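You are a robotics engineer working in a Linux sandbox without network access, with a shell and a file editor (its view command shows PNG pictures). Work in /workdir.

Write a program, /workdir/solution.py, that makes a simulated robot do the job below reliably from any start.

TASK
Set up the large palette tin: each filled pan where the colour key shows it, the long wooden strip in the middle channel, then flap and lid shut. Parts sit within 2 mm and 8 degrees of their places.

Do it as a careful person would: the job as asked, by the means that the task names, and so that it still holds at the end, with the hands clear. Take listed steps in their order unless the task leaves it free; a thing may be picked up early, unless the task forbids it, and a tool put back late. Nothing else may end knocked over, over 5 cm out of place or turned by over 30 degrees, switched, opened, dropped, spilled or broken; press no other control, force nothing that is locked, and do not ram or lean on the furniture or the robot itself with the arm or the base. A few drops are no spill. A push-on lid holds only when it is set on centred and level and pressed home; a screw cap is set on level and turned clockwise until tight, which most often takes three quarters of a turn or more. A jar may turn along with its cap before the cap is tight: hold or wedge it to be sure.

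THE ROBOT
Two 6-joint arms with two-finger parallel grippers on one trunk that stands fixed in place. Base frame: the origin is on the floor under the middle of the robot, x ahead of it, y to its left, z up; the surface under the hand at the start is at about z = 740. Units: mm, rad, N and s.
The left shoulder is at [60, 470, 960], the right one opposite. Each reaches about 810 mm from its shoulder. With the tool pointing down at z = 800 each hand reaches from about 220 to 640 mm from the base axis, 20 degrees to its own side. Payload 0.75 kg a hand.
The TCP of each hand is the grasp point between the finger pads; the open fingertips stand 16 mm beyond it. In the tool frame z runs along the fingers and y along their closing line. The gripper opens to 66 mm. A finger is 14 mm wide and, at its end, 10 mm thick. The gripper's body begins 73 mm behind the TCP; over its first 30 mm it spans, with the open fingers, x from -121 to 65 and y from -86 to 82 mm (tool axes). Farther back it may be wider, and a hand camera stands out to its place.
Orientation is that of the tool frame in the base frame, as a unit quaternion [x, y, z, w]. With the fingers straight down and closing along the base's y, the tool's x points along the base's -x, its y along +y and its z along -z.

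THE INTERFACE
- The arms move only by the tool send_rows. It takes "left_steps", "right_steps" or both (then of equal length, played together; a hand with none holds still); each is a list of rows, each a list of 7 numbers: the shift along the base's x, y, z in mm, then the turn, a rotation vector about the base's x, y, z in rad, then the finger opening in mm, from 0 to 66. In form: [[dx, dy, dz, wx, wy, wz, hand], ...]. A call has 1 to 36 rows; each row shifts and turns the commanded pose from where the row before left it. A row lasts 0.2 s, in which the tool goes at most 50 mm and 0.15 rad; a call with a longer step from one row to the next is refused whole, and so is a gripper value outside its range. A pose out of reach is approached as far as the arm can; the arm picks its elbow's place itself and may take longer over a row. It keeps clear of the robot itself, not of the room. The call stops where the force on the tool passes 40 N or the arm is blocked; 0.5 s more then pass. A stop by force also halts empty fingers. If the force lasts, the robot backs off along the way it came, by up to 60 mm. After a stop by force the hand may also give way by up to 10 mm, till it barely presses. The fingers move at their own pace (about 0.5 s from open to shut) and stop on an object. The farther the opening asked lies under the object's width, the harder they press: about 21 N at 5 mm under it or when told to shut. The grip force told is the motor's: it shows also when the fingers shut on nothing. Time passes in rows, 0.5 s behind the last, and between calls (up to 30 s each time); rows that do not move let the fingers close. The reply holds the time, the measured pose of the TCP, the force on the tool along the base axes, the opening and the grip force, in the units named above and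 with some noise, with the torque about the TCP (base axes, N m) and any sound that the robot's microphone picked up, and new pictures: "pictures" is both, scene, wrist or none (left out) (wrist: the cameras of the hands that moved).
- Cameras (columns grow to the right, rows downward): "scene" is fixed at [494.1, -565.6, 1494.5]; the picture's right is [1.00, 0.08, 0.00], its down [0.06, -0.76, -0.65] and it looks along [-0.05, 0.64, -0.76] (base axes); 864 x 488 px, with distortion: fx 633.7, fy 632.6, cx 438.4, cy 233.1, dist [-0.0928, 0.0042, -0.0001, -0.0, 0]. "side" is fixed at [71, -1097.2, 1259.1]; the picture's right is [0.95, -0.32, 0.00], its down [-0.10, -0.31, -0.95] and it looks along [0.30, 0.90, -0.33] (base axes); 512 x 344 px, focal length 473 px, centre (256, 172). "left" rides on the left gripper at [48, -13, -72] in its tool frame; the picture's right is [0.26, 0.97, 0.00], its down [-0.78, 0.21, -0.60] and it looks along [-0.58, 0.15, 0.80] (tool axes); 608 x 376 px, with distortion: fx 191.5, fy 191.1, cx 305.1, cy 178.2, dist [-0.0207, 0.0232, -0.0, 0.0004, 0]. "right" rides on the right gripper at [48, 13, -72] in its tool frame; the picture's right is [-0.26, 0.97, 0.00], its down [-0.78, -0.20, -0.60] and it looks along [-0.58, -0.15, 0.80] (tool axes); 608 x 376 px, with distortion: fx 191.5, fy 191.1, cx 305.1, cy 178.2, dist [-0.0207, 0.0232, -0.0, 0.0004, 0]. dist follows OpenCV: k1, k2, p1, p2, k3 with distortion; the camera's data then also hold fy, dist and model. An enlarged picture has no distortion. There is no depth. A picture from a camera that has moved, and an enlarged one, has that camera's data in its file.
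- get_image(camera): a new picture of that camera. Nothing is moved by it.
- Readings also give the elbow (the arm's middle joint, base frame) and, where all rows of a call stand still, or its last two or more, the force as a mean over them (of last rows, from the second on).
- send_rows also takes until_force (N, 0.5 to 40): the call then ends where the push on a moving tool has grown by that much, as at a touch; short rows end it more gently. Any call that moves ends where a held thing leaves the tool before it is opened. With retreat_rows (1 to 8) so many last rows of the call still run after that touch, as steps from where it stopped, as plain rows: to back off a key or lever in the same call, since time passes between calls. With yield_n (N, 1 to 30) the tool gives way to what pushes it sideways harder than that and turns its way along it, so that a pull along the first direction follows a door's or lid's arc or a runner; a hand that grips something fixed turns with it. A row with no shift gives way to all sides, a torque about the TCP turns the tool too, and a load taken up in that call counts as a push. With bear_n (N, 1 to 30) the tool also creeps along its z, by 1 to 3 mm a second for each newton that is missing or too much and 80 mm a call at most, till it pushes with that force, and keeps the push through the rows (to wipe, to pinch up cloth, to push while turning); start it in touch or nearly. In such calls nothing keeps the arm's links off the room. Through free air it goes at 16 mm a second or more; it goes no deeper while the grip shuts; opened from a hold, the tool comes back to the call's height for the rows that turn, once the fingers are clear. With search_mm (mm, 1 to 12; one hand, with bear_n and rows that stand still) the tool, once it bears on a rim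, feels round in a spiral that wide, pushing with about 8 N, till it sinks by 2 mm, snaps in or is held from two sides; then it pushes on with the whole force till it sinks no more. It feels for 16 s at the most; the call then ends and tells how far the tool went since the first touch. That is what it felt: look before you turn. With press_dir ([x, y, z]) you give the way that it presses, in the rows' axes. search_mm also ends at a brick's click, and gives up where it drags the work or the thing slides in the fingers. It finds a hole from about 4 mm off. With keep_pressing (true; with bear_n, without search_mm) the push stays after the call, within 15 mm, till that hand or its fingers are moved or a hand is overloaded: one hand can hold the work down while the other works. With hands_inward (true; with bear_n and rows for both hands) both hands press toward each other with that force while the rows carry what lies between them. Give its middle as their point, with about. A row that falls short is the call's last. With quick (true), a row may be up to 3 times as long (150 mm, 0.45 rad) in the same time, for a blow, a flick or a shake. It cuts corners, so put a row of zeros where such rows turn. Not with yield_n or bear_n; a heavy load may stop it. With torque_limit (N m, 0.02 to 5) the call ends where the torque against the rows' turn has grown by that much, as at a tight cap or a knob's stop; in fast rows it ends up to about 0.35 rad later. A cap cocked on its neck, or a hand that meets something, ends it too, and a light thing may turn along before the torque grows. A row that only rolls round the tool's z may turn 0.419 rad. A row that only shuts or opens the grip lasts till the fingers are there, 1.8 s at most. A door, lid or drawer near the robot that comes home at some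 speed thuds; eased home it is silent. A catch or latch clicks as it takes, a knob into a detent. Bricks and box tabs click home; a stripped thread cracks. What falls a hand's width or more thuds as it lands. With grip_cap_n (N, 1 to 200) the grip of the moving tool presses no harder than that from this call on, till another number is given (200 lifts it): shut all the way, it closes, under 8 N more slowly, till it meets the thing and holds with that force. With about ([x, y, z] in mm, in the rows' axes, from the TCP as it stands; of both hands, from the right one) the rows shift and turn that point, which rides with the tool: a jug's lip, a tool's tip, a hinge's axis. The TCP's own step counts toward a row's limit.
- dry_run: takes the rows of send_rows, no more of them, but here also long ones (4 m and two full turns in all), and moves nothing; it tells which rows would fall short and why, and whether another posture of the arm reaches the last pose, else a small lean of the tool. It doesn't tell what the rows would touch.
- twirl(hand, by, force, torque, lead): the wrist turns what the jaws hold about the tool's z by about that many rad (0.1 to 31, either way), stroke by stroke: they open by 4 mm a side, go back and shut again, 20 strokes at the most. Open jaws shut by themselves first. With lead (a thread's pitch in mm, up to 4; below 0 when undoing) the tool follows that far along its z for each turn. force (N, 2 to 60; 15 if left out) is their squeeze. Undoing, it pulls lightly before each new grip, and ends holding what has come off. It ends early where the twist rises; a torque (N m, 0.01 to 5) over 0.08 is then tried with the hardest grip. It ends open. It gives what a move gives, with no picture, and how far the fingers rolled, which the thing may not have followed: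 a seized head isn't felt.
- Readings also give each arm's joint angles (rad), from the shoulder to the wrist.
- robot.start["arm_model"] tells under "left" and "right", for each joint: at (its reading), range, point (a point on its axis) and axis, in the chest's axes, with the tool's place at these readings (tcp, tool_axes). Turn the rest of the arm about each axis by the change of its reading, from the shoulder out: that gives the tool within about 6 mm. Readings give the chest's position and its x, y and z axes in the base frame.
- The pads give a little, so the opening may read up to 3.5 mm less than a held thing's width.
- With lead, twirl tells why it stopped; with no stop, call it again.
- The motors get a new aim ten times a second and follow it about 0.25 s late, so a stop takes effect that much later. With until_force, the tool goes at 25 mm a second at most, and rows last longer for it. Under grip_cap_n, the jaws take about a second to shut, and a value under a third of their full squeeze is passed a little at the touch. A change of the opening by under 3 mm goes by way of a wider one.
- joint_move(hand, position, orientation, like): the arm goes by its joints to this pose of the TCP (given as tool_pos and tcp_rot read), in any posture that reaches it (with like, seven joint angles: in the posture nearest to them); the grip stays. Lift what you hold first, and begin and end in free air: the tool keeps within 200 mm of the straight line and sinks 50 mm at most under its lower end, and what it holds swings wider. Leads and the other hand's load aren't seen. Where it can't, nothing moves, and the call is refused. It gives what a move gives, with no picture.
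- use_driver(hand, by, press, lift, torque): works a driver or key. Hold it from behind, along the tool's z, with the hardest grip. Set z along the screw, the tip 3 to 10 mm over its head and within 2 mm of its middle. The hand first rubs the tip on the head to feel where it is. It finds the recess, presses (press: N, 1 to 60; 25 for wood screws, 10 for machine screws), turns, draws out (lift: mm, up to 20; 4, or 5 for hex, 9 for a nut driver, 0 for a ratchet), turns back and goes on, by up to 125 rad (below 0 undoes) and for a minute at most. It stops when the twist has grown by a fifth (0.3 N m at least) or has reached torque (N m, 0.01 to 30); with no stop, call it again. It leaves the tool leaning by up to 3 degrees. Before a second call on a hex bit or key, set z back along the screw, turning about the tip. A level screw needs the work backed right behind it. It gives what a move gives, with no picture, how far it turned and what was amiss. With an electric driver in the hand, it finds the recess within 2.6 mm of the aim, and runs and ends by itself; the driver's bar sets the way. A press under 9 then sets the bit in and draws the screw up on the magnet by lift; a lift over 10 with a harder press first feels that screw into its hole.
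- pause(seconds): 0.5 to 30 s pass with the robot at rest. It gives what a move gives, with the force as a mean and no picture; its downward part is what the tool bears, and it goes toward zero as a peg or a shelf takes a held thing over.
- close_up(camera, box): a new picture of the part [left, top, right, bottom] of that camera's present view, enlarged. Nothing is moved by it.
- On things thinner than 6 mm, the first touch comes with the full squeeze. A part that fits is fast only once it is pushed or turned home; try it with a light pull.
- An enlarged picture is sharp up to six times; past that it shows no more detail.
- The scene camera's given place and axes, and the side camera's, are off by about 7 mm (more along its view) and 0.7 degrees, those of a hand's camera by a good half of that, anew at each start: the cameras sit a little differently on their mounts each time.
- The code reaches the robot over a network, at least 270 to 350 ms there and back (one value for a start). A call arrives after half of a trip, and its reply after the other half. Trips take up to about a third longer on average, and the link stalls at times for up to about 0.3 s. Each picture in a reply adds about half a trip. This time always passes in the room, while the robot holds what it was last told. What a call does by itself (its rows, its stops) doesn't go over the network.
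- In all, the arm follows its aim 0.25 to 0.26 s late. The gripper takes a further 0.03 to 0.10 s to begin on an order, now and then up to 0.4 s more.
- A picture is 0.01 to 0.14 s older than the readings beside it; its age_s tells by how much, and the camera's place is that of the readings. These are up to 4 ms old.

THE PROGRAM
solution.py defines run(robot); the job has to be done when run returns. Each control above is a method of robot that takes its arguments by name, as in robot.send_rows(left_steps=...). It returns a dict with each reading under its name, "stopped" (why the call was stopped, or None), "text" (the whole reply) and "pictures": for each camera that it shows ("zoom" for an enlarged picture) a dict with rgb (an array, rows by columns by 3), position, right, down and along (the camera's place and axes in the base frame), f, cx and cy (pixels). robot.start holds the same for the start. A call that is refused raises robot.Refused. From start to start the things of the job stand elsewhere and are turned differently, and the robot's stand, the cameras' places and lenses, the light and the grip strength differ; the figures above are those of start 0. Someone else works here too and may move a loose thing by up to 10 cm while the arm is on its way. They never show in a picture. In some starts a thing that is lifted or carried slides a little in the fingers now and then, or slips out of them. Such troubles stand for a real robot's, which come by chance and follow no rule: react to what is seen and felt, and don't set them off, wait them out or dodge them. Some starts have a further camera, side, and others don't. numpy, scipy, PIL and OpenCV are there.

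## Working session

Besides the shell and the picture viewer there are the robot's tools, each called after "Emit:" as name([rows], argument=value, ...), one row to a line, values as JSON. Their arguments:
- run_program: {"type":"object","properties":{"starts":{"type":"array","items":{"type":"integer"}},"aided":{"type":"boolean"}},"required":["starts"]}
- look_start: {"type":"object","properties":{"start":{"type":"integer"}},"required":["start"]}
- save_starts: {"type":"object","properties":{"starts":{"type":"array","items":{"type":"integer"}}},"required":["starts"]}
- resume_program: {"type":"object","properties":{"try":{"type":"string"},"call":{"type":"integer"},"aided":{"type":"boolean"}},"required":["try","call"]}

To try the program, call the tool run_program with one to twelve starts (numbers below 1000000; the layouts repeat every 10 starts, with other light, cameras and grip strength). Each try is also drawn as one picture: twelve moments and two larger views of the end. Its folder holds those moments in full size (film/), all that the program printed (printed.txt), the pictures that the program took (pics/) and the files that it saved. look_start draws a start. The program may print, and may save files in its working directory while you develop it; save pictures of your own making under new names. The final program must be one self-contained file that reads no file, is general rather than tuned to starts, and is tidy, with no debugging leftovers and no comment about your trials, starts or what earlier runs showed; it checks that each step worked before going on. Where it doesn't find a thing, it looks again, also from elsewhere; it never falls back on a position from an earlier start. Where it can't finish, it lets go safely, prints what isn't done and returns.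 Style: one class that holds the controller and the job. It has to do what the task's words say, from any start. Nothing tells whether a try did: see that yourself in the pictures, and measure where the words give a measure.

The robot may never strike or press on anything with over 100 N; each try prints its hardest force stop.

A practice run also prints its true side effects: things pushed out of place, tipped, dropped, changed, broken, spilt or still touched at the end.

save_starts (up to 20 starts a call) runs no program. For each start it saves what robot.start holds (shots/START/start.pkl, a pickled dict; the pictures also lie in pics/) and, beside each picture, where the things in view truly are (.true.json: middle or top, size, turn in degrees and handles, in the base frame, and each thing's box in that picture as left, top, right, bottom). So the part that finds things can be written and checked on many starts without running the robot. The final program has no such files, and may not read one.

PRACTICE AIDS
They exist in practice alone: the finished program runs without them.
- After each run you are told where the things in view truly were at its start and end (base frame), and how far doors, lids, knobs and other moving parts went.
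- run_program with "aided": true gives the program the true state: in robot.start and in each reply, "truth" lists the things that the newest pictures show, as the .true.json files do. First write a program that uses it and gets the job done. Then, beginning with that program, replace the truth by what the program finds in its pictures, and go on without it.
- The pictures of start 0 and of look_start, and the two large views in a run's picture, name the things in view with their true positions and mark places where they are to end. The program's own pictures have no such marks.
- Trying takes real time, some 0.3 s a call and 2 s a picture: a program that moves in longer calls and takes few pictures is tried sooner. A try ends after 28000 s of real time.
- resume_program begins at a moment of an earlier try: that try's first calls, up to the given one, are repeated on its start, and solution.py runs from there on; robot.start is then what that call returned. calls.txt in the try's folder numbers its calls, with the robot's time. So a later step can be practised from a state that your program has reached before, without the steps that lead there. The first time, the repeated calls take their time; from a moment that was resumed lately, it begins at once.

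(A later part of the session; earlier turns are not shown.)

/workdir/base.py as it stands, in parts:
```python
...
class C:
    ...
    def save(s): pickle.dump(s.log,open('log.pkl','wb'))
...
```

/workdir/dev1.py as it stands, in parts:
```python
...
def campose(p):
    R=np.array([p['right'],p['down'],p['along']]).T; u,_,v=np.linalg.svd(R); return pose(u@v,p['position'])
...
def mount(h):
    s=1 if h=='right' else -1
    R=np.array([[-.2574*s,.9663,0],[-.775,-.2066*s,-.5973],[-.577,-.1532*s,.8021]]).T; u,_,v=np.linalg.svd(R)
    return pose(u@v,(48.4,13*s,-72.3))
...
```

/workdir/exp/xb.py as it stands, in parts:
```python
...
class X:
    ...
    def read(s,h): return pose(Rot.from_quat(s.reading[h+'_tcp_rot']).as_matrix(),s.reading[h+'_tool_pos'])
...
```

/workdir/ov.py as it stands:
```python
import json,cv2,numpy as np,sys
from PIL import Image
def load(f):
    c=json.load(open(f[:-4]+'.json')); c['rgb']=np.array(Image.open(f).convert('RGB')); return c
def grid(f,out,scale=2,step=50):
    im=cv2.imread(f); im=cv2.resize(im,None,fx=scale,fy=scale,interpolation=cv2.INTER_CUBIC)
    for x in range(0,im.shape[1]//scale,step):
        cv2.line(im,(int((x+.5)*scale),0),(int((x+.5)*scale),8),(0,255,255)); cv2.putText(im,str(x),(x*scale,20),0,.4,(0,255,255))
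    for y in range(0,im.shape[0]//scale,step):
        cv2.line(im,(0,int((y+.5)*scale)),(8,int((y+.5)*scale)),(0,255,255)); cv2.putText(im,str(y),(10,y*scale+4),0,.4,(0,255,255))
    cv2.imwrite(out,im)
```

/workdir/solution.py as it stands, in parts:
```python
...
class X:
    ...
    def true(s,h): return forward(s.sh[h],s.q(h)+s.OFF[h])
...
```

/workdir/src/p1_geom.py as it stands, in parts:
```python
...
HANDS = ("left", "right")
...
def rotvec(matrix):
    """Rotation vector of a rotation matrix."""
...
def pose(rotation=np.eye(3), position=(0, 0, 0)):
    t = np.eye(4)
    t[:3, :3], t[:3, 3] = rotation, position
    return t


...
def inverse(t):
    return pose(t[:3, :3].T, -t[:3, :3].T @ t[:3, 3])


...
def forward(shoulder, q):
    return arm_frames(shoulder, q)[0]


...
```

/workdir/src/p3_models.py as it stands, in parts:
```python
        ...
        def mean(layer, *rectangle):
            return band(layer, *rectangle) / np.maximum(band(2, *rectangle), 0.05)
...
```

```bash
cd /workdir; cat dev1.py; cat exp/xb.py; cat mont.py; ls shots/0 shots/0/pics; cat shots/0/pics/*scene*.true.json | head -c 3000
```

```text
import pickle,glob,json,sys
for f in ('p1_geom','p2_edges'): exec(open(f'/workdir/src/{f}.py').read())
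from ov import load
np.set_printoptions(precision=2,suppress=True,linewidth=170)
def campose(p):
    R=np.array([p['right'],p['down'],p['along']]).T; u,_,v=np.linalg.svd(R); return pose(u@v,p['position'])
def dataset(d):
    L=pickle.load(open(d+'/log.pkl','rb')); Z=[x for x in L if x['tag']=='zoom']; F=sorted(glob.glob(d+'/pics/*zoom.png'))
    assert len(Z)==len(F),(len(Z),len(F))
    for z,f in zip(Z,F):
        p=load(f); z['view']=make_view(p); z['cam']=campose(p); z['file']=f
    return Z
def draw(view,edges_cam,scale=2,col=(0,255,0),im=None):
    if im is None: im=cv2.resize(view.rgb[...,::-1].astype(np.uint8),None,fx=scale,fy=scale,interpolation=cv2.INTER_CUBIC)
    P=edges_cam[:,0] if edges_cam.ndim==3 else edges_cam
    for u in project(view,P[P[:,2]>10]):
        if abs(u).max()<3000: cv2.circle(im,tuple(int(round(x)) for x in ((u+.5)*scale-.5)*16),16,col,-1,cv2.LINE_AA,4)
    return im
def tile(ims,cols,out='my/m.png'):
    h=max(i.shape[0] for i in ims); w=max(i.shape[1] for i in ims)
    W=np.zeros((h*((len(ims)+cols-1)//cols),w*cols,3),np.uint8)
    for k,i in enumerate(ims): W[k//cols*h:k//cols*h+i.shape[0],k%cols*w:k%cols*w+i.shape[1]]=i
    cv2.imwrite(out,W)
G=dict(rim_x=52,rim_y=83,rim_z=16,rimn_d=0.,rimn_z=15.5,in_w=1.9,in_z=15.8,inn_w=1.9,inn_z=16,pitch=21.5,r0=9.0,r1=40.8,foot=1.,floor=2.6,
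       flap_x=-144.9,flap_y=78.5,flap_z=17.5,flap_x0=-48.3,lid_x0=53,lid_x1=158.3,lid_y=83.2,lid_z=15.8,lidn_d=0.,lidn_z=15.5,
       k_x=52.5,k_w=1.,k_z=16.5,k_p=24,k_l=6,s_x0=90,s_x1=132.5,s_w=12.8,s_z=8.5,s_p=20,s_l=9.2,s_y=0)
def tin_parts(g,step=3.07):
    P={}
    ends=lambda e:e[abs(e[:,2,1])>.6]
    P['rim']=faced(ends(outline(g['rim_x'],g['rim_y'],8,g['rim_z'],step)),1)
    P['rimn']=faced(ends(outline(g['rim_x']+g['rimn_d'],g['rim_y']+g['rimn_d'],8,g['rimn_z'],step)),-1)
    e=flipped(outline(g['rim_x']-g['in_w'],g['rim_y']-g['in_w'],6.1,g['in_z'],step)); P['in']=faced(e[e[:,2,0]>-.6],-1)
    e=flipped(outline(g['rim_x']-g['inn_w'],g['rim_y']-g['inn_w'],6.1,g['inn_z'],step)); P['inn']=faced(e[e[:,2,0]>-.6],1)
    e=outline((-49-g['flap_x'])/2,g['flap_y'],8.8,g['flap_z'],step,(-49+g['flap_x'])/2); P['flap']=e[e[:,0,0]<-58]
    P['flap0']=np.concatenate([segment((g['flap_x0'],a,g['flap_z']),(g['flap_x0'],b,g['flap_z']),(-1,0,0),step) for a,b in((-69,-60),(-30,30),(60,69))])
    e=outline((g['lid_x1']-g['lid_x0'])/2,g['lid_y'],8.4,g['lid_z'],step,(g['lid_x1']+g['lid_x0'])/2); P['lid']=faced(e[e[:,2,0]<.8],1)
    e=outline((g['lid_x1']-g['lid_x0'])/2+g['lidn_d'],g['lid_y']+g['lidn_d'],8.4,g['lidn_z'],step,(g['lid_x1']+g['lid_x0'])/2); P['lidn']=faced(e[e[:,2,0]<.8],-1)
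    K=[];K2=[];S=[];S2=[];B=[];D=[]
    for k in np.arange(6)-2.5:
        y=k*g['k_p']
        for s in(-1,1):
            K.append(segment((g['k_x']+s*g['k_w'],y-4,g['k_z']),(g['k_x']+s*g['k_w'],y+4,g['k_z']),(s,0,0),step))
            K2.append(segment((g['k_x']-.3,y+s*g['k_l'],g['k_z']),(g['k_x']+.3,y+s*g['k_l'],g['k_z']),(0,s,0),.3))
    for x in (g['s_x0'],g['s_x1']):
        for k in range(-3,4):
            y=k*g['s_p']+g['s_y']
            for s in(-1,1):
                S.append(segment((x+s*g['s_w'],y-7,g['s_z']),(x+s*g['s_w'],y+7,g['s_z']),(s,0,0),2*step))
                S2.append(segment((x-10,y+s*g['s_l'],g['s_z']),(x+10,y+s*g['s_l'],g['s_z']),(0,s,0),2*step))
    z=g['floor']
    for s in (-1,1):
      for f in(-1,1):
        for k in range(8):
            y=(k-3.5)*g['pitch']+f*g['foot']
            if abs(y)<3.5*g['pitch']: B.append(segment((s*12,y,z),(s*38,y,z),(0,f,0),step,(0,f,0)))
        for x in (g['r0'],g['r1']):
            x=s*x+f*g['foot']
            if abs(x)<g['r1']:
              for k in range(-3,4): D.append(segment((x,k*21.5-8,z),(x,k*21.5+8,z),(f,0,0),step,(f,0,0)))
    for k,x in zip(('knuckle','kend','swx','swy','rib','rail'),(K,K2,S,S2,B,D)): P[k]=np.concatenate(x)
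    return P
I4=np.eye(4)
WALLS=[(I4,np.array(l,float),np.array(h,float)) for l,h in (((-52,81.5,0),(158,82.5,15)),((-52,-82.5,0),(158,-81.5,15)),((50.5,-82,0),(54,82,15)),((-145,-78,16),(-48.8,78,17)))]
def model(g,names=None,step=3.07):
    E=np.concatenate([e for k,e in tin_parts(g,step).items() if not names or k in names])
    return lambda eye:showing(E,eye,WALLS)
def mask_fingers(view):
    dark=(cv2.GaussianBlur(view.rgb.max(2),(0,0),1.5)<62).astype(np.uint8); dark[:200]=0
    dark=cv2.morphologyEx(dark,cv2.MORPH_OPEN,np.ones((9,9)))
    n,l=cv2.connectedComponents(dark); keep=np.isin(l,[k for k in np.unique(l[-3]) if k]).astype(np.uint8)
    view.free=1-cv2.dilate(keep,np.ones((7,7)))
TIN0=flat_pose(434,-51,740,np.radians(1))
def mount(h):
    s=1 if h=='right' else -1
    R=np.array([[-.2574*s,.9663,0],[-.775,-.2066*s,-.5973],[-.577,-.1532*s,.8021]]).T; u,_,v=np.linalg.svd(R)
    return pose(u@v,(48.4,13*s,-72.3))
def lever(sh,q,cx=-20,cz=90):
    t,p,a=arm_frames(sh,q)
    pts=[(p[1]+p[2])/2,(p[2]+p[3])/2,p[3]+t[:3,2]*cz+t[:3,0]*cx]; out=np.zeros(6)
    for c,n,m in zip(pts,[2,3,6],[.8,.7,1.]):
        out[:n]+=m*np.cross(c-p[:n],[0,0,-1]).__mul__(a[:n]).sum(1)
    return out/1000
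def predict(z,x):
    q=z['q']; dq=x[:6]+x[6:12]*lever(z['sh'],q)+x[18:24]*z['dir']
    return forward(z['sh'],q+dq)@mount(z['hand'])@pose(rot(x[15:18]),x[12:15])
SIG=np.r_[[.02]*6,[1e-6,.05,.1,.3,.3,.3],[4]*3,[.007]*3,[.003]*6]
def fit_model(S,w=1.):
    def res(x):
        out=[x/SIG]
        for z in S:
            d=difference(TIN0@inverse(z['fit'].pose),predict(z,x)); out.append(d/np.r_[[1.]*3,[.005]*3]/w)
        return np.concatenate(out)
    return least_squares(res,np.zeros(24),x_scale=SIG,loss='soft_l1').x
def rectify(view,t,z,x0,x1,y0,y1,ppm):
    X,Y=np.meshgrid(np.arange(x0,x1,1/ppm),np.arange(y1,y0,-1/ppm))
    P=apply(t,np.dstack([X,Y,np.full_like(X,z)]))
    im=cv2.remap(view.rgb[...,::-1].astype(np.uint8),project(view,P).astype(np.float32),None,cv2.INTER_CUBIC)
    for x in range(int(np.ceil(x0/10))*10,int(x1),10):
        u=int((x-x0)*ppm); cv2.line(im,(u,0),(u,8),(0,255,255)); cv2.putText(im,str(x),(u-8,20),0,.35,(0,0,255))
    for y in range(int(np.ceil(y0/10))*10,int(y1),10):
        v=int((y1-y)*ppm); cv2.line(im,(0,v),(8,v),(0,255,255)); cv2.putText(im,str(y),(10,v+4),0,.35,(0,0,255))
    return im
def scat(x,y,title='',c=None,ylim=None,size=(240,170)):
    w,h=size; im=np.full((h,w,3),255,np.uint8); x=np.asarray(x,float); y=np.asarray(y,float)
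    y0,y1=ylim or (y.min(),y.max()+1e-9); x0,x1=x.min(),x.max()+1e-9
    for i,(a,b) in enumerate(zip(x,y)):
        col=(200,0,0) if c is None or c[i]<0 else (0,0,220)
        cv2.circle(im,(int(10+(a-x0)/(x1-x0)*(w-20)),int(np.clip(h-12-(b-y0)/(y1-y0)*(h-26),0,h-1))),2,col,-1)
    cv2.putText(im,f'{title} y {y0:.3g}..{y1:.3g}',(2,11),0,.38,(0,0,0)); cv2.putText(im,f'{x0:.3g}..{x1:.3g}',(2,h-2),0,.35,(0,0,0)); cv2.rectangle(im,(0,0),(w-1,h-1),(180,180,180))
    return im
MT={'left':mount('left')@pose(rot([6.15e-3,2.48e-3,1.49e-3]),(1.62,-2.45,7.18)),'right':mount('right')@pose(rot([5.84e-3,-1.34e-3,-1.44e-3]),(2.09,-4.26,-5.12))}
OFF={'left':np.array([40,-2,3,-69,43,-1])*1e-3,'right':np.array([-16,2,-1,27,18,-11])*1e-3}
def bundle(items,g,free,build,reaches,poses=False,verbose=True):
    """items: dict(view,t(object in camera),...); build(g,item)->edges (fixed count)"""
    for rm in reaches:
        n=len(free); H=np.eye(n)*1e-2; b=np.zeros(n); ms=[]
        for it in items:
            v=it['view']
            if poses: it['t']=fit_pose([v],lambda eye:showing(build(g,it),eye),it['t'],poses,[rm]).pose
            t=it['t']; E=build(g,it); M=placed(t,E); eye=inverse(t)[:3,3]
            reach=int(max(2,round(rm*v.f/np.median(M[:,0,2])))); us,px,nn,w=match_edges(v,M,reach); w=w*(np.sum((eye-E[:,0])*E[:,3],1)>0)
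            p=M[:,0]; miss=np.sum((px-project(v,p))*nn,1); across=np.c_[nn,-np.sum(nn*p[:,:2],1)/p[:,2]]*v.f/p[:,2:]@t[:3,:3]
            Jg=np.array([np.sum((build({**g,k:g[k]+1e-4},it)[:,0]-E[:,0])*across,1)/1e-4 for k in free]).T; ww=w/(1+(miss/(.35*reach))**2)**2
            H+=Jg.T@(Jg*ww[:,None]); b+=Jg.T@(ww*miss)
            if poses:
                Jp=np.c_[across,np.cross(E[:,0],across)]; A=Jp.T@(Jp*ww[:,None])+np.diag(1/np.array(poses)**2); B=Jp.T@(Jg*ww[:,None])
                H-=B.T@np.linalg.solve(A,B); b-=B.T@np.linalg.solve(A,Jp.T@(ww*miss))
            ms.append(np.median(abs(miss[w>0])))
        for k,x in zip(free,np.linalg.solve(H,b)): g[k]+=x
    if verbose: print({k:round(float(g[k]),3) for k in free},np.array(ms))
    return g
def line(a,b,bright,n,face=None):
    e=segment(a,b,bright,np.linalg.norm(np.subtract(b,a))/n); e[:,3]=(1,0,-1) if face is None else face; return e

import pickle
from scipy.spatial.transform import Rotation as Rot
class X:
    def __init__(s,robot):
        s.r=robot; s.reading=robot.start; s.log=[]
        ch=np.array(robot.start['chest position'])
        s.sh={h:np.array(robot.start['arm_model'][h]['joints'][1]['point'])+ch if False else np.array([60,470 if h=='left' else -470,0])+ch for h in HANDS}
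        s.aim={h:s.read(h) for h in HANDS}; s.gap={h:66 for h in HANDS}
        s.dir={h:np.zeros(6) for h in HANDS}
    def read(s,h): return pose(Rot.from_quat(s.reading[h+'_tcp_rot']).as_matrix(),s.reading[h+'_tool_pos'])
    def q(s,h): return joints_for(s.sh[h],s.read(h))
    def rec(s,tag,h,r):
        d={k:v for k,v in r.items() if k!='pictures'}
        d['pics']={c:{a:b for a,b in p.items() if a!='rgb'} for c,p in r.get('pictures',{}).items()}
        d.update(tag=tag,hand=h,aim=s.aim[h].copy(),qc=joints_for(s.sh[h],s.aim[h]),q=s.q(h),dir=s.dir[h].copy(),sh=s.sh[h])
        s.log.append(d)
        if 'out of reach' in r['text'] or r.get('stopped'): print('TROUBLE',tag,r['text'][:400])
    def play(s,h,qs,tag='q',**k):
        rows=[]
        for q in qs:
            t=forward(s.sh[h],q); rows.append([*difference(t,s.aim[h]),s.gap[h]]); s.aim[h]=t
        for i in range(0,len(rows),36):
            s.reading=s.r.send_rows(**{h+'_steps':rows[i:i+36]},**k)
        s.rec(tag,h,s.reading)
    def path(s,h,qa,qb):
        sh=s.sh[h]; a,b=forward(sh,qa),forward(sh,qb)
        for n in range(1,80):
            out=[];prev=a;ok=True
            for u in np.arange(1,n+1)/n:
                t=forward(sh,qa+u*(qb-qa))
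                w=(1-u)*(a[:3,3]-HAND*a[:3,2])+u*(b[:3,3]-HAND*b[:3,2])
                t[:3,3]=w+HAND*t[:3,2]; t[2,3]=(1-u)*a[2,3]+u*b[2,3]
                d=difference(t,prev); prev=t; out.append(joints_for(sh,t))
                if np.linalg.norm(d[:3])>28 or np.linalg.norm(d[3:])>0.11: ok=False;break
            if ok: return out
    def go(s,h,t,dirs=None,tag='go'):
        q=joints_for(s.sh[h],t); qa=joints_for(s.sh[h],s.aim[h])
        if dirs is None: s.dir[h]=np.sign(q-qa)*(abs(q-qa)>.05); return s.play(h,s.path(h,qa,q)+[q],tag)
        d=dirs*np.array([25,45,25,20,20,20])*1e-3
        s.dir[h]=dirs
        s.play(h,s.path(h,qa,q-d)+[q-d]+[q-d*u for u in (.75,.5,.3,.15,0,0,0)],tag)
    def zoom(s,c,box,h):
        r=s.r.close_up(camera=c,box=box); s.rec('zoom',h,r); return r
    OFF={'left':np.array([40,-2,3,-69,43,-1])*1e-3,'right':np.array([-16,2,-1,27,18,-11])*1e-3}
    BIAS=np.array([0,-24,-9,0,-1,0])*1e-3; BAND=np.array([5.5,15.5,5,2,2,4])*1e-3
    def true(s,h): return forward(s.sh[h],s.q(h)+s.OFF[h])
    def anchor(s,h,t):
        s.reading=s.r.joint_move(hand=h,position=list(t[:3,3]),orientation=list(Rot.from_matrix(t[:3,:3]).as_quat())); s.aim[h]=t
    def move(s,h,t,step=35,hold=2,extra=0,**k):
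        qa=s.q(h); qb=joints_for(s.sh[h],t)-s.OFF[h]; e=joints_for(s.sh[h],s.aim[h])-qa
        P=s.path(h,qa,qb); n=int(np.ceil(np.linalg.norm(t[:3,3]-s.true(h)[:3,3])/step))
        if n>len(P): P=[qa+(qb-qa)*u for u in np.arange(1,n+1)/n]
        rows=[]; prev=qa
        for q in P:
            d=q-prev; e=np.where(abs(d)>3e-4,s.BIAS+s.BAND*np.sign(d),e); rows.append(q+e+extra); prev=q
        s.play(h,rows+[rows[-1]]*hold,'move',**k)
    def approach(s,h,t,d,corr,prof):
        qb=joints_for(s.sh[h],t)-s.OFF[h]+corr; sg=np.sign(d)
        rows=[qb-d*.5+s.BIAS-s.BAND*sg]+[qb-d+s.BIAS-s.BAND*sg]*2+[qb-d*u+s.BIAS+s.BAND*sg for u in prof]
        s.play(h,rows,'app'); return joints_for(s.sh[h],t)-s.OFF[h]-s.q(h)
    def grip(s,h,g,**k):
        s.gap[h]=g; s.play(h,[joints_for(s.sh[h],s.aim[h])]*2,'grip',**k)
def span(sh,t): return np.linalg.norm(t[:3,3]-HAND*t[:3,2]-sh)
def run(robot):
    c=X(robot); np.set_printoptions(precision=1,suppress=True,linewidth=160)
    try: exp(c,robot)
    finally: pickle.dump(c.log,open('log.pkl','wb'))
TIN=flat_pose(434,-51,740,np.radians(1))
import sys
from PIL import Image
def mont(out,cols,files,scale=1.0):
    ims=[Image.open(f).convert('RGB') for f in files]
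    if scale!=1: ims=[i.resize((int(i.width*scale),int(i.height*scale)),Image.LANCZOS) for i in ims]
    w=max(i.width for i in ims);h=max(i.height for i in ims)
    W=Image.new('RGB',(w*cols,h*((len(ims)+cols-1)//cols)))
    for k,i in enumerate(ims): W.paste(i,((k%cols)*w,(k//cols)*h))
    W.save(out)
if __name__=='__main__':
    mont(sys.argv[1],int(sys.argv[2]),sys.argv[4:],float(sys.argv[3]))
shots/0:
pics
start.pkl

shots/0/pics:
000_left.json
000_left.png
000_left.true.json
000_right.json
000_right.png
000_right.true.json
000_scene.json
000_scene.png
000_scene.true.json
000_side.json
000_side.png
000_side.true.json
{"time_s": 0.0, "things": [{"name": "large palette tin", "centre": [434.0, -51.0, 748.0], "size": [166.0, 104.0, 16.0], "yaw": -89.0, "tilt": 0, "foot_top_z": [740.0, 756.0], "box": [381, 238, 462, 340]}, {"name": "filled pan", "centre": [250.0, 48.0, 745.0], "size": [19.0, 30.0, 10.0], "yaw": 48.0, "tilt": 0, "foot_top_z": [740.0, 750.0], "box": [301, 218, 321, 238]}, {"name": "filled pan", "centre": [331.0, -127.0, 745.0], "size": [19.0, 30.0, 10.0], "yaw": 157.0, "tilt": 0, "foot_top_z": [740.0, 750.0], "box": [332, 326, 353, 340]}, {"name": "filled pan", "centre": [441.0, 114.0, 745.0], "size": [19.0, 30.0, 10.0], "yaw": -149.0, "tilt": 0, "foot_top_z": [740.0, 750.0], "box": [428, 194, 446, 213]}, {"name": "filled pan", "centre": [284.0, -80.0, 745.0], "size": [19.0, 30.0, 10.0], "yaw": 42.0, "tilt": 0, "foot_top_z": [740.0, 750.0], "box": [305, 286, 320, 307]}, {"name": "filled pan", "centre": [522.0, -162.0, 745.0], "size": [19.0, 30.0, 10.0], "yaw": -85.0, "tilt": 0, "foot_top_z": [740.0, 750.0], "box": [471, 351, 494, 367]}, {"name": "filled pan", "centre": [285.0, -204.0, 745.0], "size": [19.0, 30.0, 10.0], "yaw": 85.0, "tilt": 0, "foot_top_z":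 [740.0, 750.0], "box": [286, 366, 312, 385]}, {"name": "filled pan", "centre": [269.0, 125.0, 745.0], "size": [19.0, 30.0, 10.0], "yaw": -70.0, "tilt": 0, "foot_top_z": [740.0, 750.0], "box": [321, 186, 342, 201]}, {"name": "filled pan", "centre": [323.0, 79.0, 745.0], "size": [19.0, 30.0, 10.0], "yaw": -160.0, "tilt": 0, "foot_top_z": [740.0, 750.0], "box": [353, 207, 368, 226]}, {"name": "filled pan", "centre": [460.0, -169.0, 745.0], "size": [19.0, 30.0, 10.0], "yaw": -65.0, "tilt": 0, "foot_top_z": [740.0, 750.0], "box": [422, 350, 448, 371]}, {"name": "filled pan", "centre": [433.0, -227.0, 745.0], "size": [19.0, 30.0, 10.0], "yaw": 94.0, "tilt": 0, "foot_top_z": [740.0, 750.0], "box": [398, 392, 422, 408]}, {"name": "filled pan", "centre": [580.0, -189.0, 745.0], "size": [19.0, 30.0, 10.0], "yaw": 66.0, "tilt": 0, "foot_top_z": [740.0, 750.0], "box": [513, 368, 540, 391]}, {"name": "filled pan", "centre": [380.0, -179.0, 745.0], "size": [19.0, 30.0, 10.0], "yaw": -61.0, "tilt": 0, "foot_top_z": [740.0, 750.0], "box": [361, 352, 387, 375]}, {"name": "filled pan", "centre": [563.0, 106.0, 745.0], "size": [19.0, 30.0, 10.0], "yaw": 106.0, "tilt": 0, "foot_top_z": [740.0, 750.0], "box": [502, 204, 523, 220]}, {"name": "long wooden strip", "centre": [444.0, 67.0, 745.0], "size": [148.0, 15.0, 10.0], "yaw": 3.0, "tilt": 0, "foot_top_z": [740.0, 750.0], "box": [389, 220, 484, 232]}, {"name": "large tin flap", "centre": [337.0, -54.0, 757.0], "handles": [[289.0, -55.0, 756.0]], "moves": "turns", "axis": [0.02, -1.0, 0.0], "pivot": [385.0, -52.0, 757.0], "now": 180.0, "shut_open": [0.0, 180.0], "box": [313, 237, 393, 327]}]}
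```

View /workdir/start0/pics/000_scene.png

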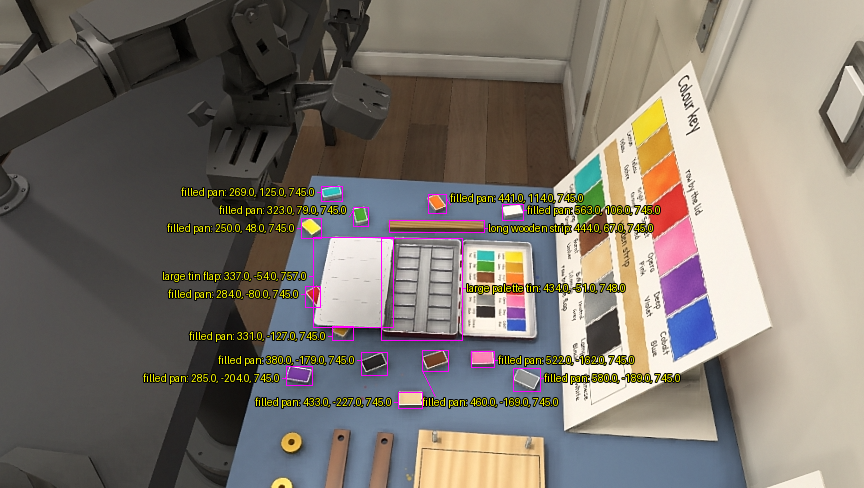

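View /workdir/start0/pics/000_right.png

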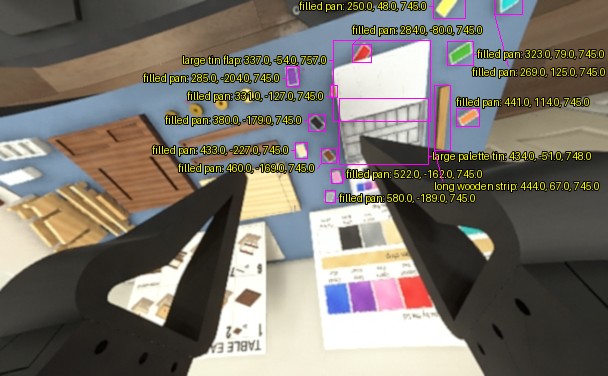

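```bash
cd /workdir; python3 - <<'E'
from PIL import Image
ims=[Image.open(f'shots/{k}/pics/000_scene.png').convert('RGB') for k in range(10)]
W=Image.new('RGB',(4*432,3*244))
for k,i in enumerate(ims): W.paste(i.resize((432,244),Image.LANCZOS),(k%4*432,k//4*244))
W.save('my/m.png')
E
python3 - <<'E'
import json,glob
for k in range(10):
    T={}
    for f in glob.glob(f'/workdir/shots/{k}/pics/*.true.json'):
        for t in json.load(open(f))['things']:
            T[(t['name'],tuple(t['centre']))]=t
    tin=[t for t in T.values() if t['name']=='large palette tin'][0]
    print(k,'tin',tin['centre'][:2],tin['yaw'],'strip',[(t['centre'][:2],t['yaw']) for t in T.values() if 'strip' in t['name']],'n',sum(t['name']=='filled pan' for t in T.values()), sorted({t['name'] for t in T.values()}-{'filled pan','large palette tin','long wooden strip','large tin flap'}))
    j=json.load(open(f'/workdir/shots/{k}/pics/000_scene.json')); print('   scene',j['position'],j['along'])
E
cat runs/011_start0/solution.py | tail -60
```

```text
0 tin [434.0, -51.0] -89.0 strip [([444.0, 67.0], 3.0)] n 13 []
   scene [494.1, -565.6, 1494.5] [-0.0513, 0.6449, -0.7625]
1 tin [441.0, -44.0] -92.0 strip [([490.0, 68.0], -3.0)] n 13 []
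   scene [618.9, 375.4, 1520.3] [-0.2866, -0.444, -0.8489]
2 tin [424.0, -168.0] -89.0 strip [([495.0, -44.0], 5.0)] n 14 []
   scene [102.8, -1138.6, 1488.9] [0.2626, 0.8022, -0.5362]
3 tin [450.0, -108.0] -89.0 strip [([555.0, 6.0], -1.0)] n 14 []
   scene [0.9, -1045.7, 1496.0] [0.3275, 0.771, -0.5461]
4 tin [420.0, -55.0] -90.0 strip [([516.0, 63.0], 0.0)] n 14 []
   scene [223.5, -731.6, 1339.3] [0.1441, 0.7799, -0.609]
5 tin [439.0, -4.0] -95.0 strip [([491.0, 119.0], -4.0)] n 14 []
   scene [555.5, 774.9, 1732.5] [-0.0977, -0.6686, -0.7372]
6 tin [442.0, 56.0] -95.0 strip [([451.0, 171.0], 2.0)] n 14 []
   scene [491.3, -397.2, 1530.6] [-0.0936, 0.5689, -0.8171]
7 tin [420.0, -5.0] -90.0 strip [([493.0, 128.0], 7.0)] n 13 []
   scene [253.4, -662.6, 1372.1] [0.2662, 0.7527, -0.6022]
8 tin [427.0, -39.0] -177.0 strip [([500.0, 89.0], -23.0)] n 13 []
   scene [253.1, -717.9, 1356.5] [0.1225, 0.7906, -0.6]
9 tin [412.0, -53.0] -91.0 strip [([507.0, 70.0], -3.0)] n 12 ['thumb nut']
   scene [90.0, -1036.7, 1475.8] [0.2074, 0.8443, -0.4941]
        r=s.r.send_rows(**{h+'_steps':rows},**k); s.last=r; s.rec(tag,r); return r
    def go(s,h,p,R=None,g=None,v=25,hold=0,tag='go',**k):
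        p0,R0=s.cmd[h]; R=R0 if R is None else R; p=np.array(p,float)
        if g is not None: s.g[h]=g
        w=(R*R0.inv()).as_rotvec(); d=p-p0
        n=int(max(1,np.ceil(np.linalg.norm(d)/v),np.ceil(np.linalg.norm(w)/0.12)))
        rows=[[*(d/n),*(w/n),s.g[h]]]*n+[[0]*6+[s.g[h]]]*hold
        r=s.r.send_rows(**{h+'_steps':rows},**k); s.last=r; s.cmd[h]=[p,R]
        s.rec(tag,r)
        e=(Rot.from_quat(r[h+'_tcp_rot'])*R.inv()).as_rotvec()
        print(round(r['time'],1),h,'cmd',p.round(1),'err',(np.array(r[h+'_tool_pos'])-p).round(1),np.degrees(e).round(1),'F',r[h+'_ft_force'],r['stopped'])
        return r
    def zoom(s,c,box):
        r=s.r.close_up(camera=c,box=box); s.rec('zoom',r); return r
    def save(s): pickle.dump(s.log,open('log.pkl','wb'))
def run(robot):
    c=C(robot)
    try: exp(c,robot)
    finally: c.save()
def exp(c,robot):
    h='right'
    c.go('left',[330,260,1034])
    th=np.radians(38); z=np.array([0,np.sin(th),-np.cos(th)])
    def pose(phi,y,g,r=80,sh=0,dz=4):
        # sh: where the flap edge is inside the gap (-1 on lower finger)
        a=np.radians(phi); e=np.array([-np.cos(a),0,np.sin(a)])
        x=e-z*(e@z); x/=np.linalg.norm(x); u=np.cross(z,x)
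        R=Rot.from_matrix(np.c_[x,u,z])
        E=np.array([385,y,757])+r*e
        return E-sh*g/2*u+dz*z,R
    def to(p,R,g,it=1,**k):
        r=c.go(h,p+off,R,g=g,hold=1,**k)
        for i in range(it-1):
            off[:]+=0.8*(p-np.array(r[h+'_tool_pos'])); r=c.go(h,p+off,R,hold=1)
        print('  tip err',(np.array(r[h+'_tool_pos'])-p).round(1),[l for l in r['text'].split('\n') if not l.startswith(('left','chest','right','time'))])
    off=np.zeros(3)
    p,R=pose(0,-133,36,84,-1,-2)
    to(p+[0,-15,60],R,36)
    to(p+[0,-15,15],R,36,2,v=10)
    to(p+[0,-12,0],R,36,2,v=5)
    to(p,R,36,2,v=4)
    for phi in (8,16,24,32,40,50,60,70,80):
        g=36*np.cos(np.radians(phi))**1.5+4; to(*pose(phi,-131,g,78,-1),g,v=6)
    to(*pose(90,-133,8,78),8,3,v=6)
    box=[190,170,310,260]
    c.zoom(h,[150,0,460,192])
    to(*pose(90,-133,66,78),66,1,v=6)
    robot.pause(seconds=3)
    c.zoom(h,[150,0,460,192])
    for phi in (98,106,114,82,74,66):
        to(*pose(90,-133,8,78),8,1,v=6)
        to(*pose(phi,-133,8,78),8,3,v=6)
        to(*pose(phi,-133,66,78),66,1,v=6)
        robot.pause(seconds=3)
        c.zoom(h,[150,0,460,192])
        to(*pose(90,-133,66,78),66,1,v=6)
    to(*pose(90,-133,8,78),8,3,v=6)
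    to(*pose(90,-133,30,78),30,1,v=6)
    p,R=pose(90,-133,30,78); to(p-60*z,R,30)
    robot.pause(seconds=10)
```

View /workdir/my/m.png

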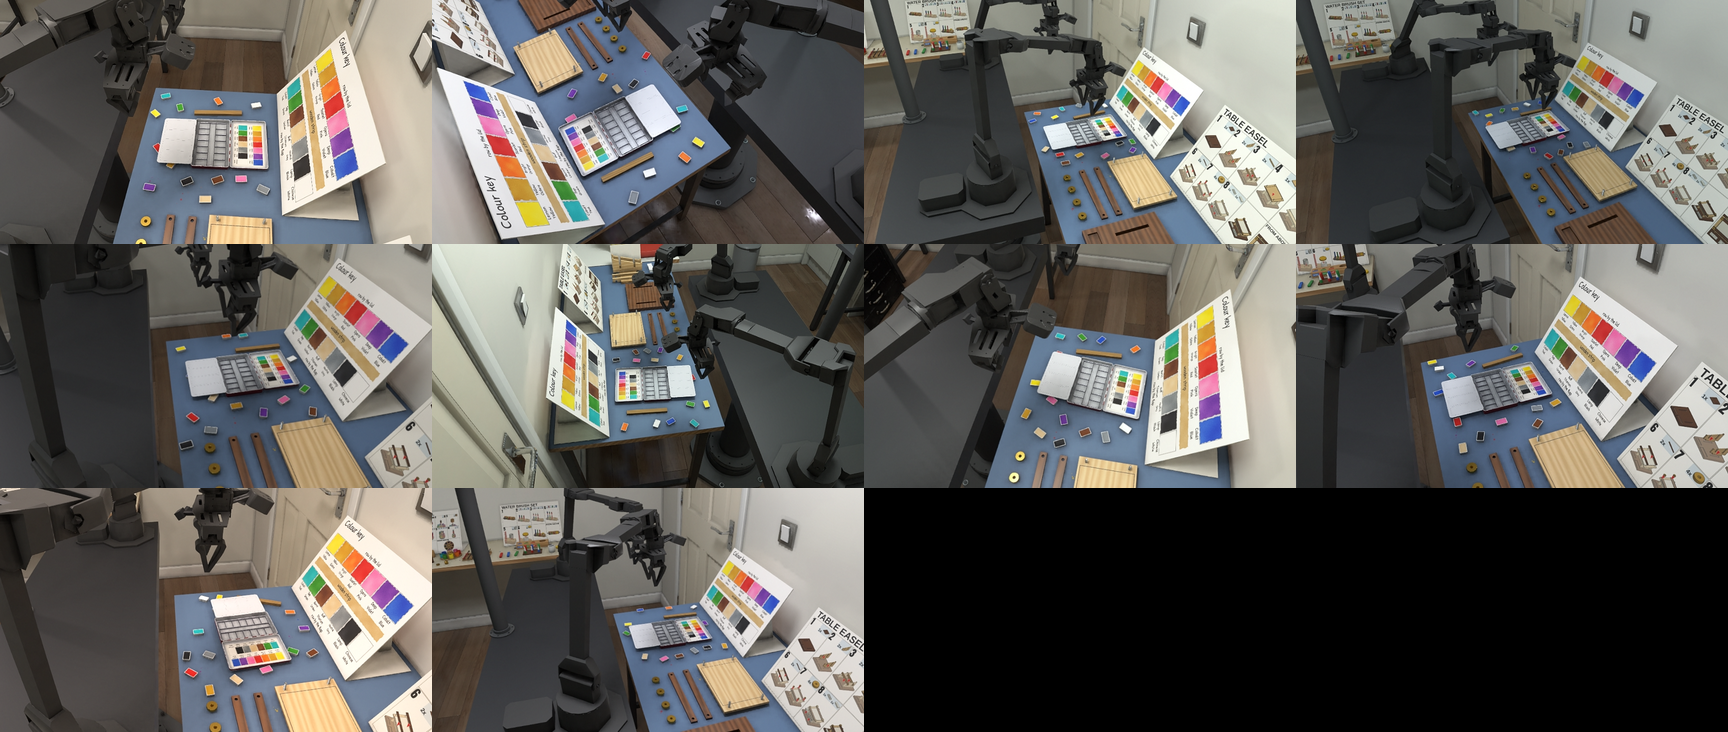

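```bash
cd /workdir; ls data/d13/pics | head -50 | tr '\n' ' '; cat $(ls data/d13/pics/*zoom.json | head -1); echo; cat ov.py | head -30; python3 - <<'E'
import pickle,numpy as np
exec(open('/workdir/src/p1_geom.py').read())
np.set_printoptions(precision=3,suppress=True,linewidth=170)
for k in range(0,20,3):
    s=pickle.load(open(f'/workdir/shots/{k}/start.pkl','rb'))
    for h in HANDS:
        p=s['pictures'][h]
        R=np.array([p['right'],p['down'],p['along']]).T
        t=pose(Rotation.from_quat(s[h+'_tcp_rot']).as_matrix(),s[h+'_tool_pos'])
        m=inverse(t)@pose(R,p['position'])
        print(k,h,m[:3,3],rotvec(m),p['f'],p['cx'],p['cy'],p.get('dist'),p['rgb'].shape, s['chest position'])
print(p.keys()); print(s['arm_model']['left'])
E
python3 - <<'E'
import json,glob,numpy as np
for k in range(10):
    T={}
    for f in glob.glob(f'/workdir/shots/{k}/pics/*.true.json'):
        for t in json.load(open(f))['things']:
            T[(t['name'],tuple(t['centre']))]=t
    tin=[t for t in T.values() if t['name']=='large palette tin'][0]
    P=np.array([t['centre'][:2] for t in T.values() if t['name']=='filled pan'])
    print(k,P[:,0].min(),P[:,0].max(),P[:,1].min()-tin['centre'][1],P[:,1].max()-tin['centre'][1])
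E
```

```text
000_left.json 000_left.png 000_right.json 000_right.png 000_scene.json 000_scene.png 000_side.json 000_side.png 006_zoom.json 006_zoom.png 008_zoom.json 008_zoom.png 011_zoom.json 011_zoom.png 013_zoom.json 013_zoom.png 015_zoom.json 015_zoom.png 018_zoom.json 018_zoom.png 025_zoom.json 025_zoom.png 027_zoom.json 027_zoom.png 029_zoom.json 029_zoom.png 032_zoom.json 032_zoom.png 034_zoom.json 034_zoom.png 036_zoom.json 036_zoom.png 043_zoom.json 043_zoom.png 044_zoom.json 044_zoom.png 048_zoom.json 048_zoom.png 049_zoom.json 049_zoom.png 053_zoom.json 053_zoom.png 054_zoom.json 054_zoom.png 174_zoom.json 174_zoom.png 180_zoom.json 180_zoom.png 185_zoom.json 185_zoom.png {"position": [315.5, 2.2, 862.2], "right": [0.9804, 0.1942, 0.0334], "down": [0.1111, -0.6852, 0.7198], "along": [0.1626, -0.702, -0.6934], "f": 524.2, "cx": 290.6, "cy": 215.4, "age_s": 0.024}
import json,cv2,numpy as np,sys
from PIL import Image
def load(f):
    c=json.load(open(f[:-4]+'.json')); c['rgb']=np.array(Image.open(f).convert('RGB')); return c
def grid(f,out,scale=2,step=50):
    im=cv2.imread(f); im=cv2.resize(im,None,fx=scale,fy=scale,interpolation=cv2.INTER_CUBIC)
    for x in range(0,im.shape[1]//scale,step):
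        cv2.line(im,(int((x+.5)*scale),0),(int((x+.5)*scale),8),(0,255,255)); cv2.putText(im,str(x),(x*scale,20),0,.4,(0,255,255))
    for y in range(0,im.shape[0]//scale,step):
        cv2.line(im,(0,int((y+.5)*scale)),(8,int((y+.5)*scale)),(0,255,255)); cv2.putText(im,str(y),(10,y*scale+4),0,.4,(0,255,255))
    cv2.imwrite(out,im)
0 left [ 48.257 -13.488 -72.184] [-0.542 -0.418  1.264] 191.5 305.1 178.2 [-0.021  0.023 -0.     0.     0.   ] (376, 608, 3) [-0.1, -0.1, 959.9]
0 right [ 48.96   13.125 -72.183] [-0.448 -0.583  1.759] 191.5 305.1 178.2 [-0.021  0.023 -0.     0.     0.   ] (376, 608, 3) [-0.1, -0.1, 959.9]
3 left [ 48.536 -12.341 -72.185] [-0.543 -0.421  1.262] 191.5 305.1 178.2 [-0.021  0.023 -0.     0.     0.   ] (376, 608, 3) [-0.0, -0.0, 960.1]
3 right [ 47.658  13.005 -72.459] [-0.447 -0.586  1.758] 191.5 305.1 178.2 [-0.021  0.023 -0.     0.     0.   ] (376, 608, 3) [-0.0, -0.0, 960.1]
6 left [ 48.862 -12.284 -72.307] [-0.542 -0.418  1.265] 191.5 305.1 178.2 [-0.021  0.023 -0.     0.     0.   ] (376, 608, 3) [-0.0, -0.0, 960.0]
6 right [ 47.37   12.84  -72.299] [-0.446 -0.582  1.759] 191.5 305.1 178.2 [-0.021  0.023 -0.     0.     0.   ] (376, 608, 3) [-0.0, -0.0, 960.0]
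9 left [ 47.76  -13.528 -72.362] [-0.543 -0.419  1.264] 191.5 305.1 178.2 [-0.021  0.023 -0.     0.     0.   ] (376, 608, 3) [-0.0, 0.0, 959.9]
9 right [ 48.735  13.074 -72.312] [-0.446 -0.585  1.758] 191.5 305.1 178.2 [-0.021  0.023 -0.     0.     0.   ] (376, 608, 3) [-0.0, 0.0, 959.9]
12 left [ 47.669 -12.545 -72.09 ] [-0.544 -0.418  1.263] 191.5 305.1 178.2 [-0.021  0.023 -0.     0.     0.   ] (376, 608, 3) [-0.1, -0.0, 960.1]
12 right [ 49.04   12.436 -71.588] [-0.451 -0.583  1.758] 191.5 305.1 178.2 [-0.021  0.023 -0.     0.     0.   ] (376, 608, 3) [-0.1, -0.0, 960.1]
15 left [ 48.499 -11.994 -72.245] [-0.541 -0.417  1.265] 191.5 305.1 178.2 [-0.021  0.023 -0.     0.     0.   ] (376, 608, 3) [0.1, -0.0, 959.9]
15 right [ 47.581  12.767 -72.231] [-0.446 -0.583  1.759] 191.5 305.1 178.2 [-0.021  0.023 -0.     0.     0.   ] (376, 608, 3) [0.1, -0.0, 959.9]
18 left [ 49.074 -13.037 -72.786] [-0.541 -0.419  1.264] 191.5 305.1 178.2 [-0.021  0.023 -0.     0.     0.   ] (376, 608, 3) [-0.0, 0.0, 960.0]
18 right [ 48.581  13.416 -72.396] [-0.447 -0.584  1.759] 191.5 305.1 178.2 [-0.021  0.023 -0.     0.     0.   ] (376, 608, 3) [-0.0, 0.0, 960.0]
dict_keys(['position', 'right', 'down', 'along', 'f', 'cx', 'cy', 'fy', 'dist', 'model', 'age_s', 'rgb'])
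{'at': [1.05872, 0.31032, 0.00017, 1.15279, 0.00052, 1.70065, 1.05348], 'range': [[-3.05433, 3.05433], [-1.81514, 1.22173], [0.0, 0.0], [0.03491, 3.10669], [-3.05433, 3.05433], [-1.8326, 2.19911], [-3.05433, 3.05433]], 'point': [[60.0, 470.0, -48.0], [60.0, 470.0, 0.0], [60.0, 470.0, 0.0], [132.7, 340.7, 267.5], [230.1, 167.4, 289.0], [278.8, 80.7, 299.8], [277.6, 82.7, 195.0]], 'axis': [[0.0, 0.0, -1.0], [0.8717, 0.49, 0.0], [0.0, 0.0, 0.0], [0.8717, 0.49, 0.0], [-0.4872, 0.8667, -0.1075], [0.8717, 0.49, -0.0006], [0.0113, -0.019, 0.9998]], 'slides': [False, False, False, False, False, False, False], 'tcp': [276.6, 84.5, 100.1], 'tool_axes': [[-0.9999, 0.0044, 0.0106], [0.0046, 0.9998, 0.019], [-0.0105, 0.019, -0.9998]]}
0 250.0 580.0 -176.0 176.0
1 245.0 552.0 -186.0 189.0
2 247.0 591.0 -159.0 210.0
3 304.0 626.0 -177.0 205.0
4 243.0 602.0 -224.0 203.0
5 268.0 585.0 -183.0 200.0
6 277.0 566.0 -199.0 173.0
7 261.0 573.0 -179.0 202.0
8 249.0 599.0 -212.0 164.0
9 253.0 596.0 -147.0 210.0
```

```bash
cd /workdir; cat > t14.py <<'E'
exec(open('dev1.py').read())
L=pickle.load(open('data/d12/log.pkl','rb'))
for h in HANDS:
    M=[]
    for z in L:
        if z['tag']=='zoom' and z['hand']==h:
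            M.append(inverse(forward(z['sh'],z['q']))@campose(z['pics']['zoom']))
    A=np.array([np.r_[m[:3,3],rotvec(m)*1000] for m in M]); print(h,A.mean(0),A.std(0))
    print(rotvec(mount(h))*1000)
E
python3 t14.py
```

```text
left [  42.29  -36.31  -84.18 -528.21 -379.52 1307.05] [ 35.18 141.27  71.98  92.23 234.67 260.01]
[-544.33 -418.66 1262.77]
right [  48.24   13.02  -72.34 -448.11 -582.08 1759.29] [0.36 0.44 0.21 1.   1.23 0.93]
[-448.55 -583.19 1760.47]
```

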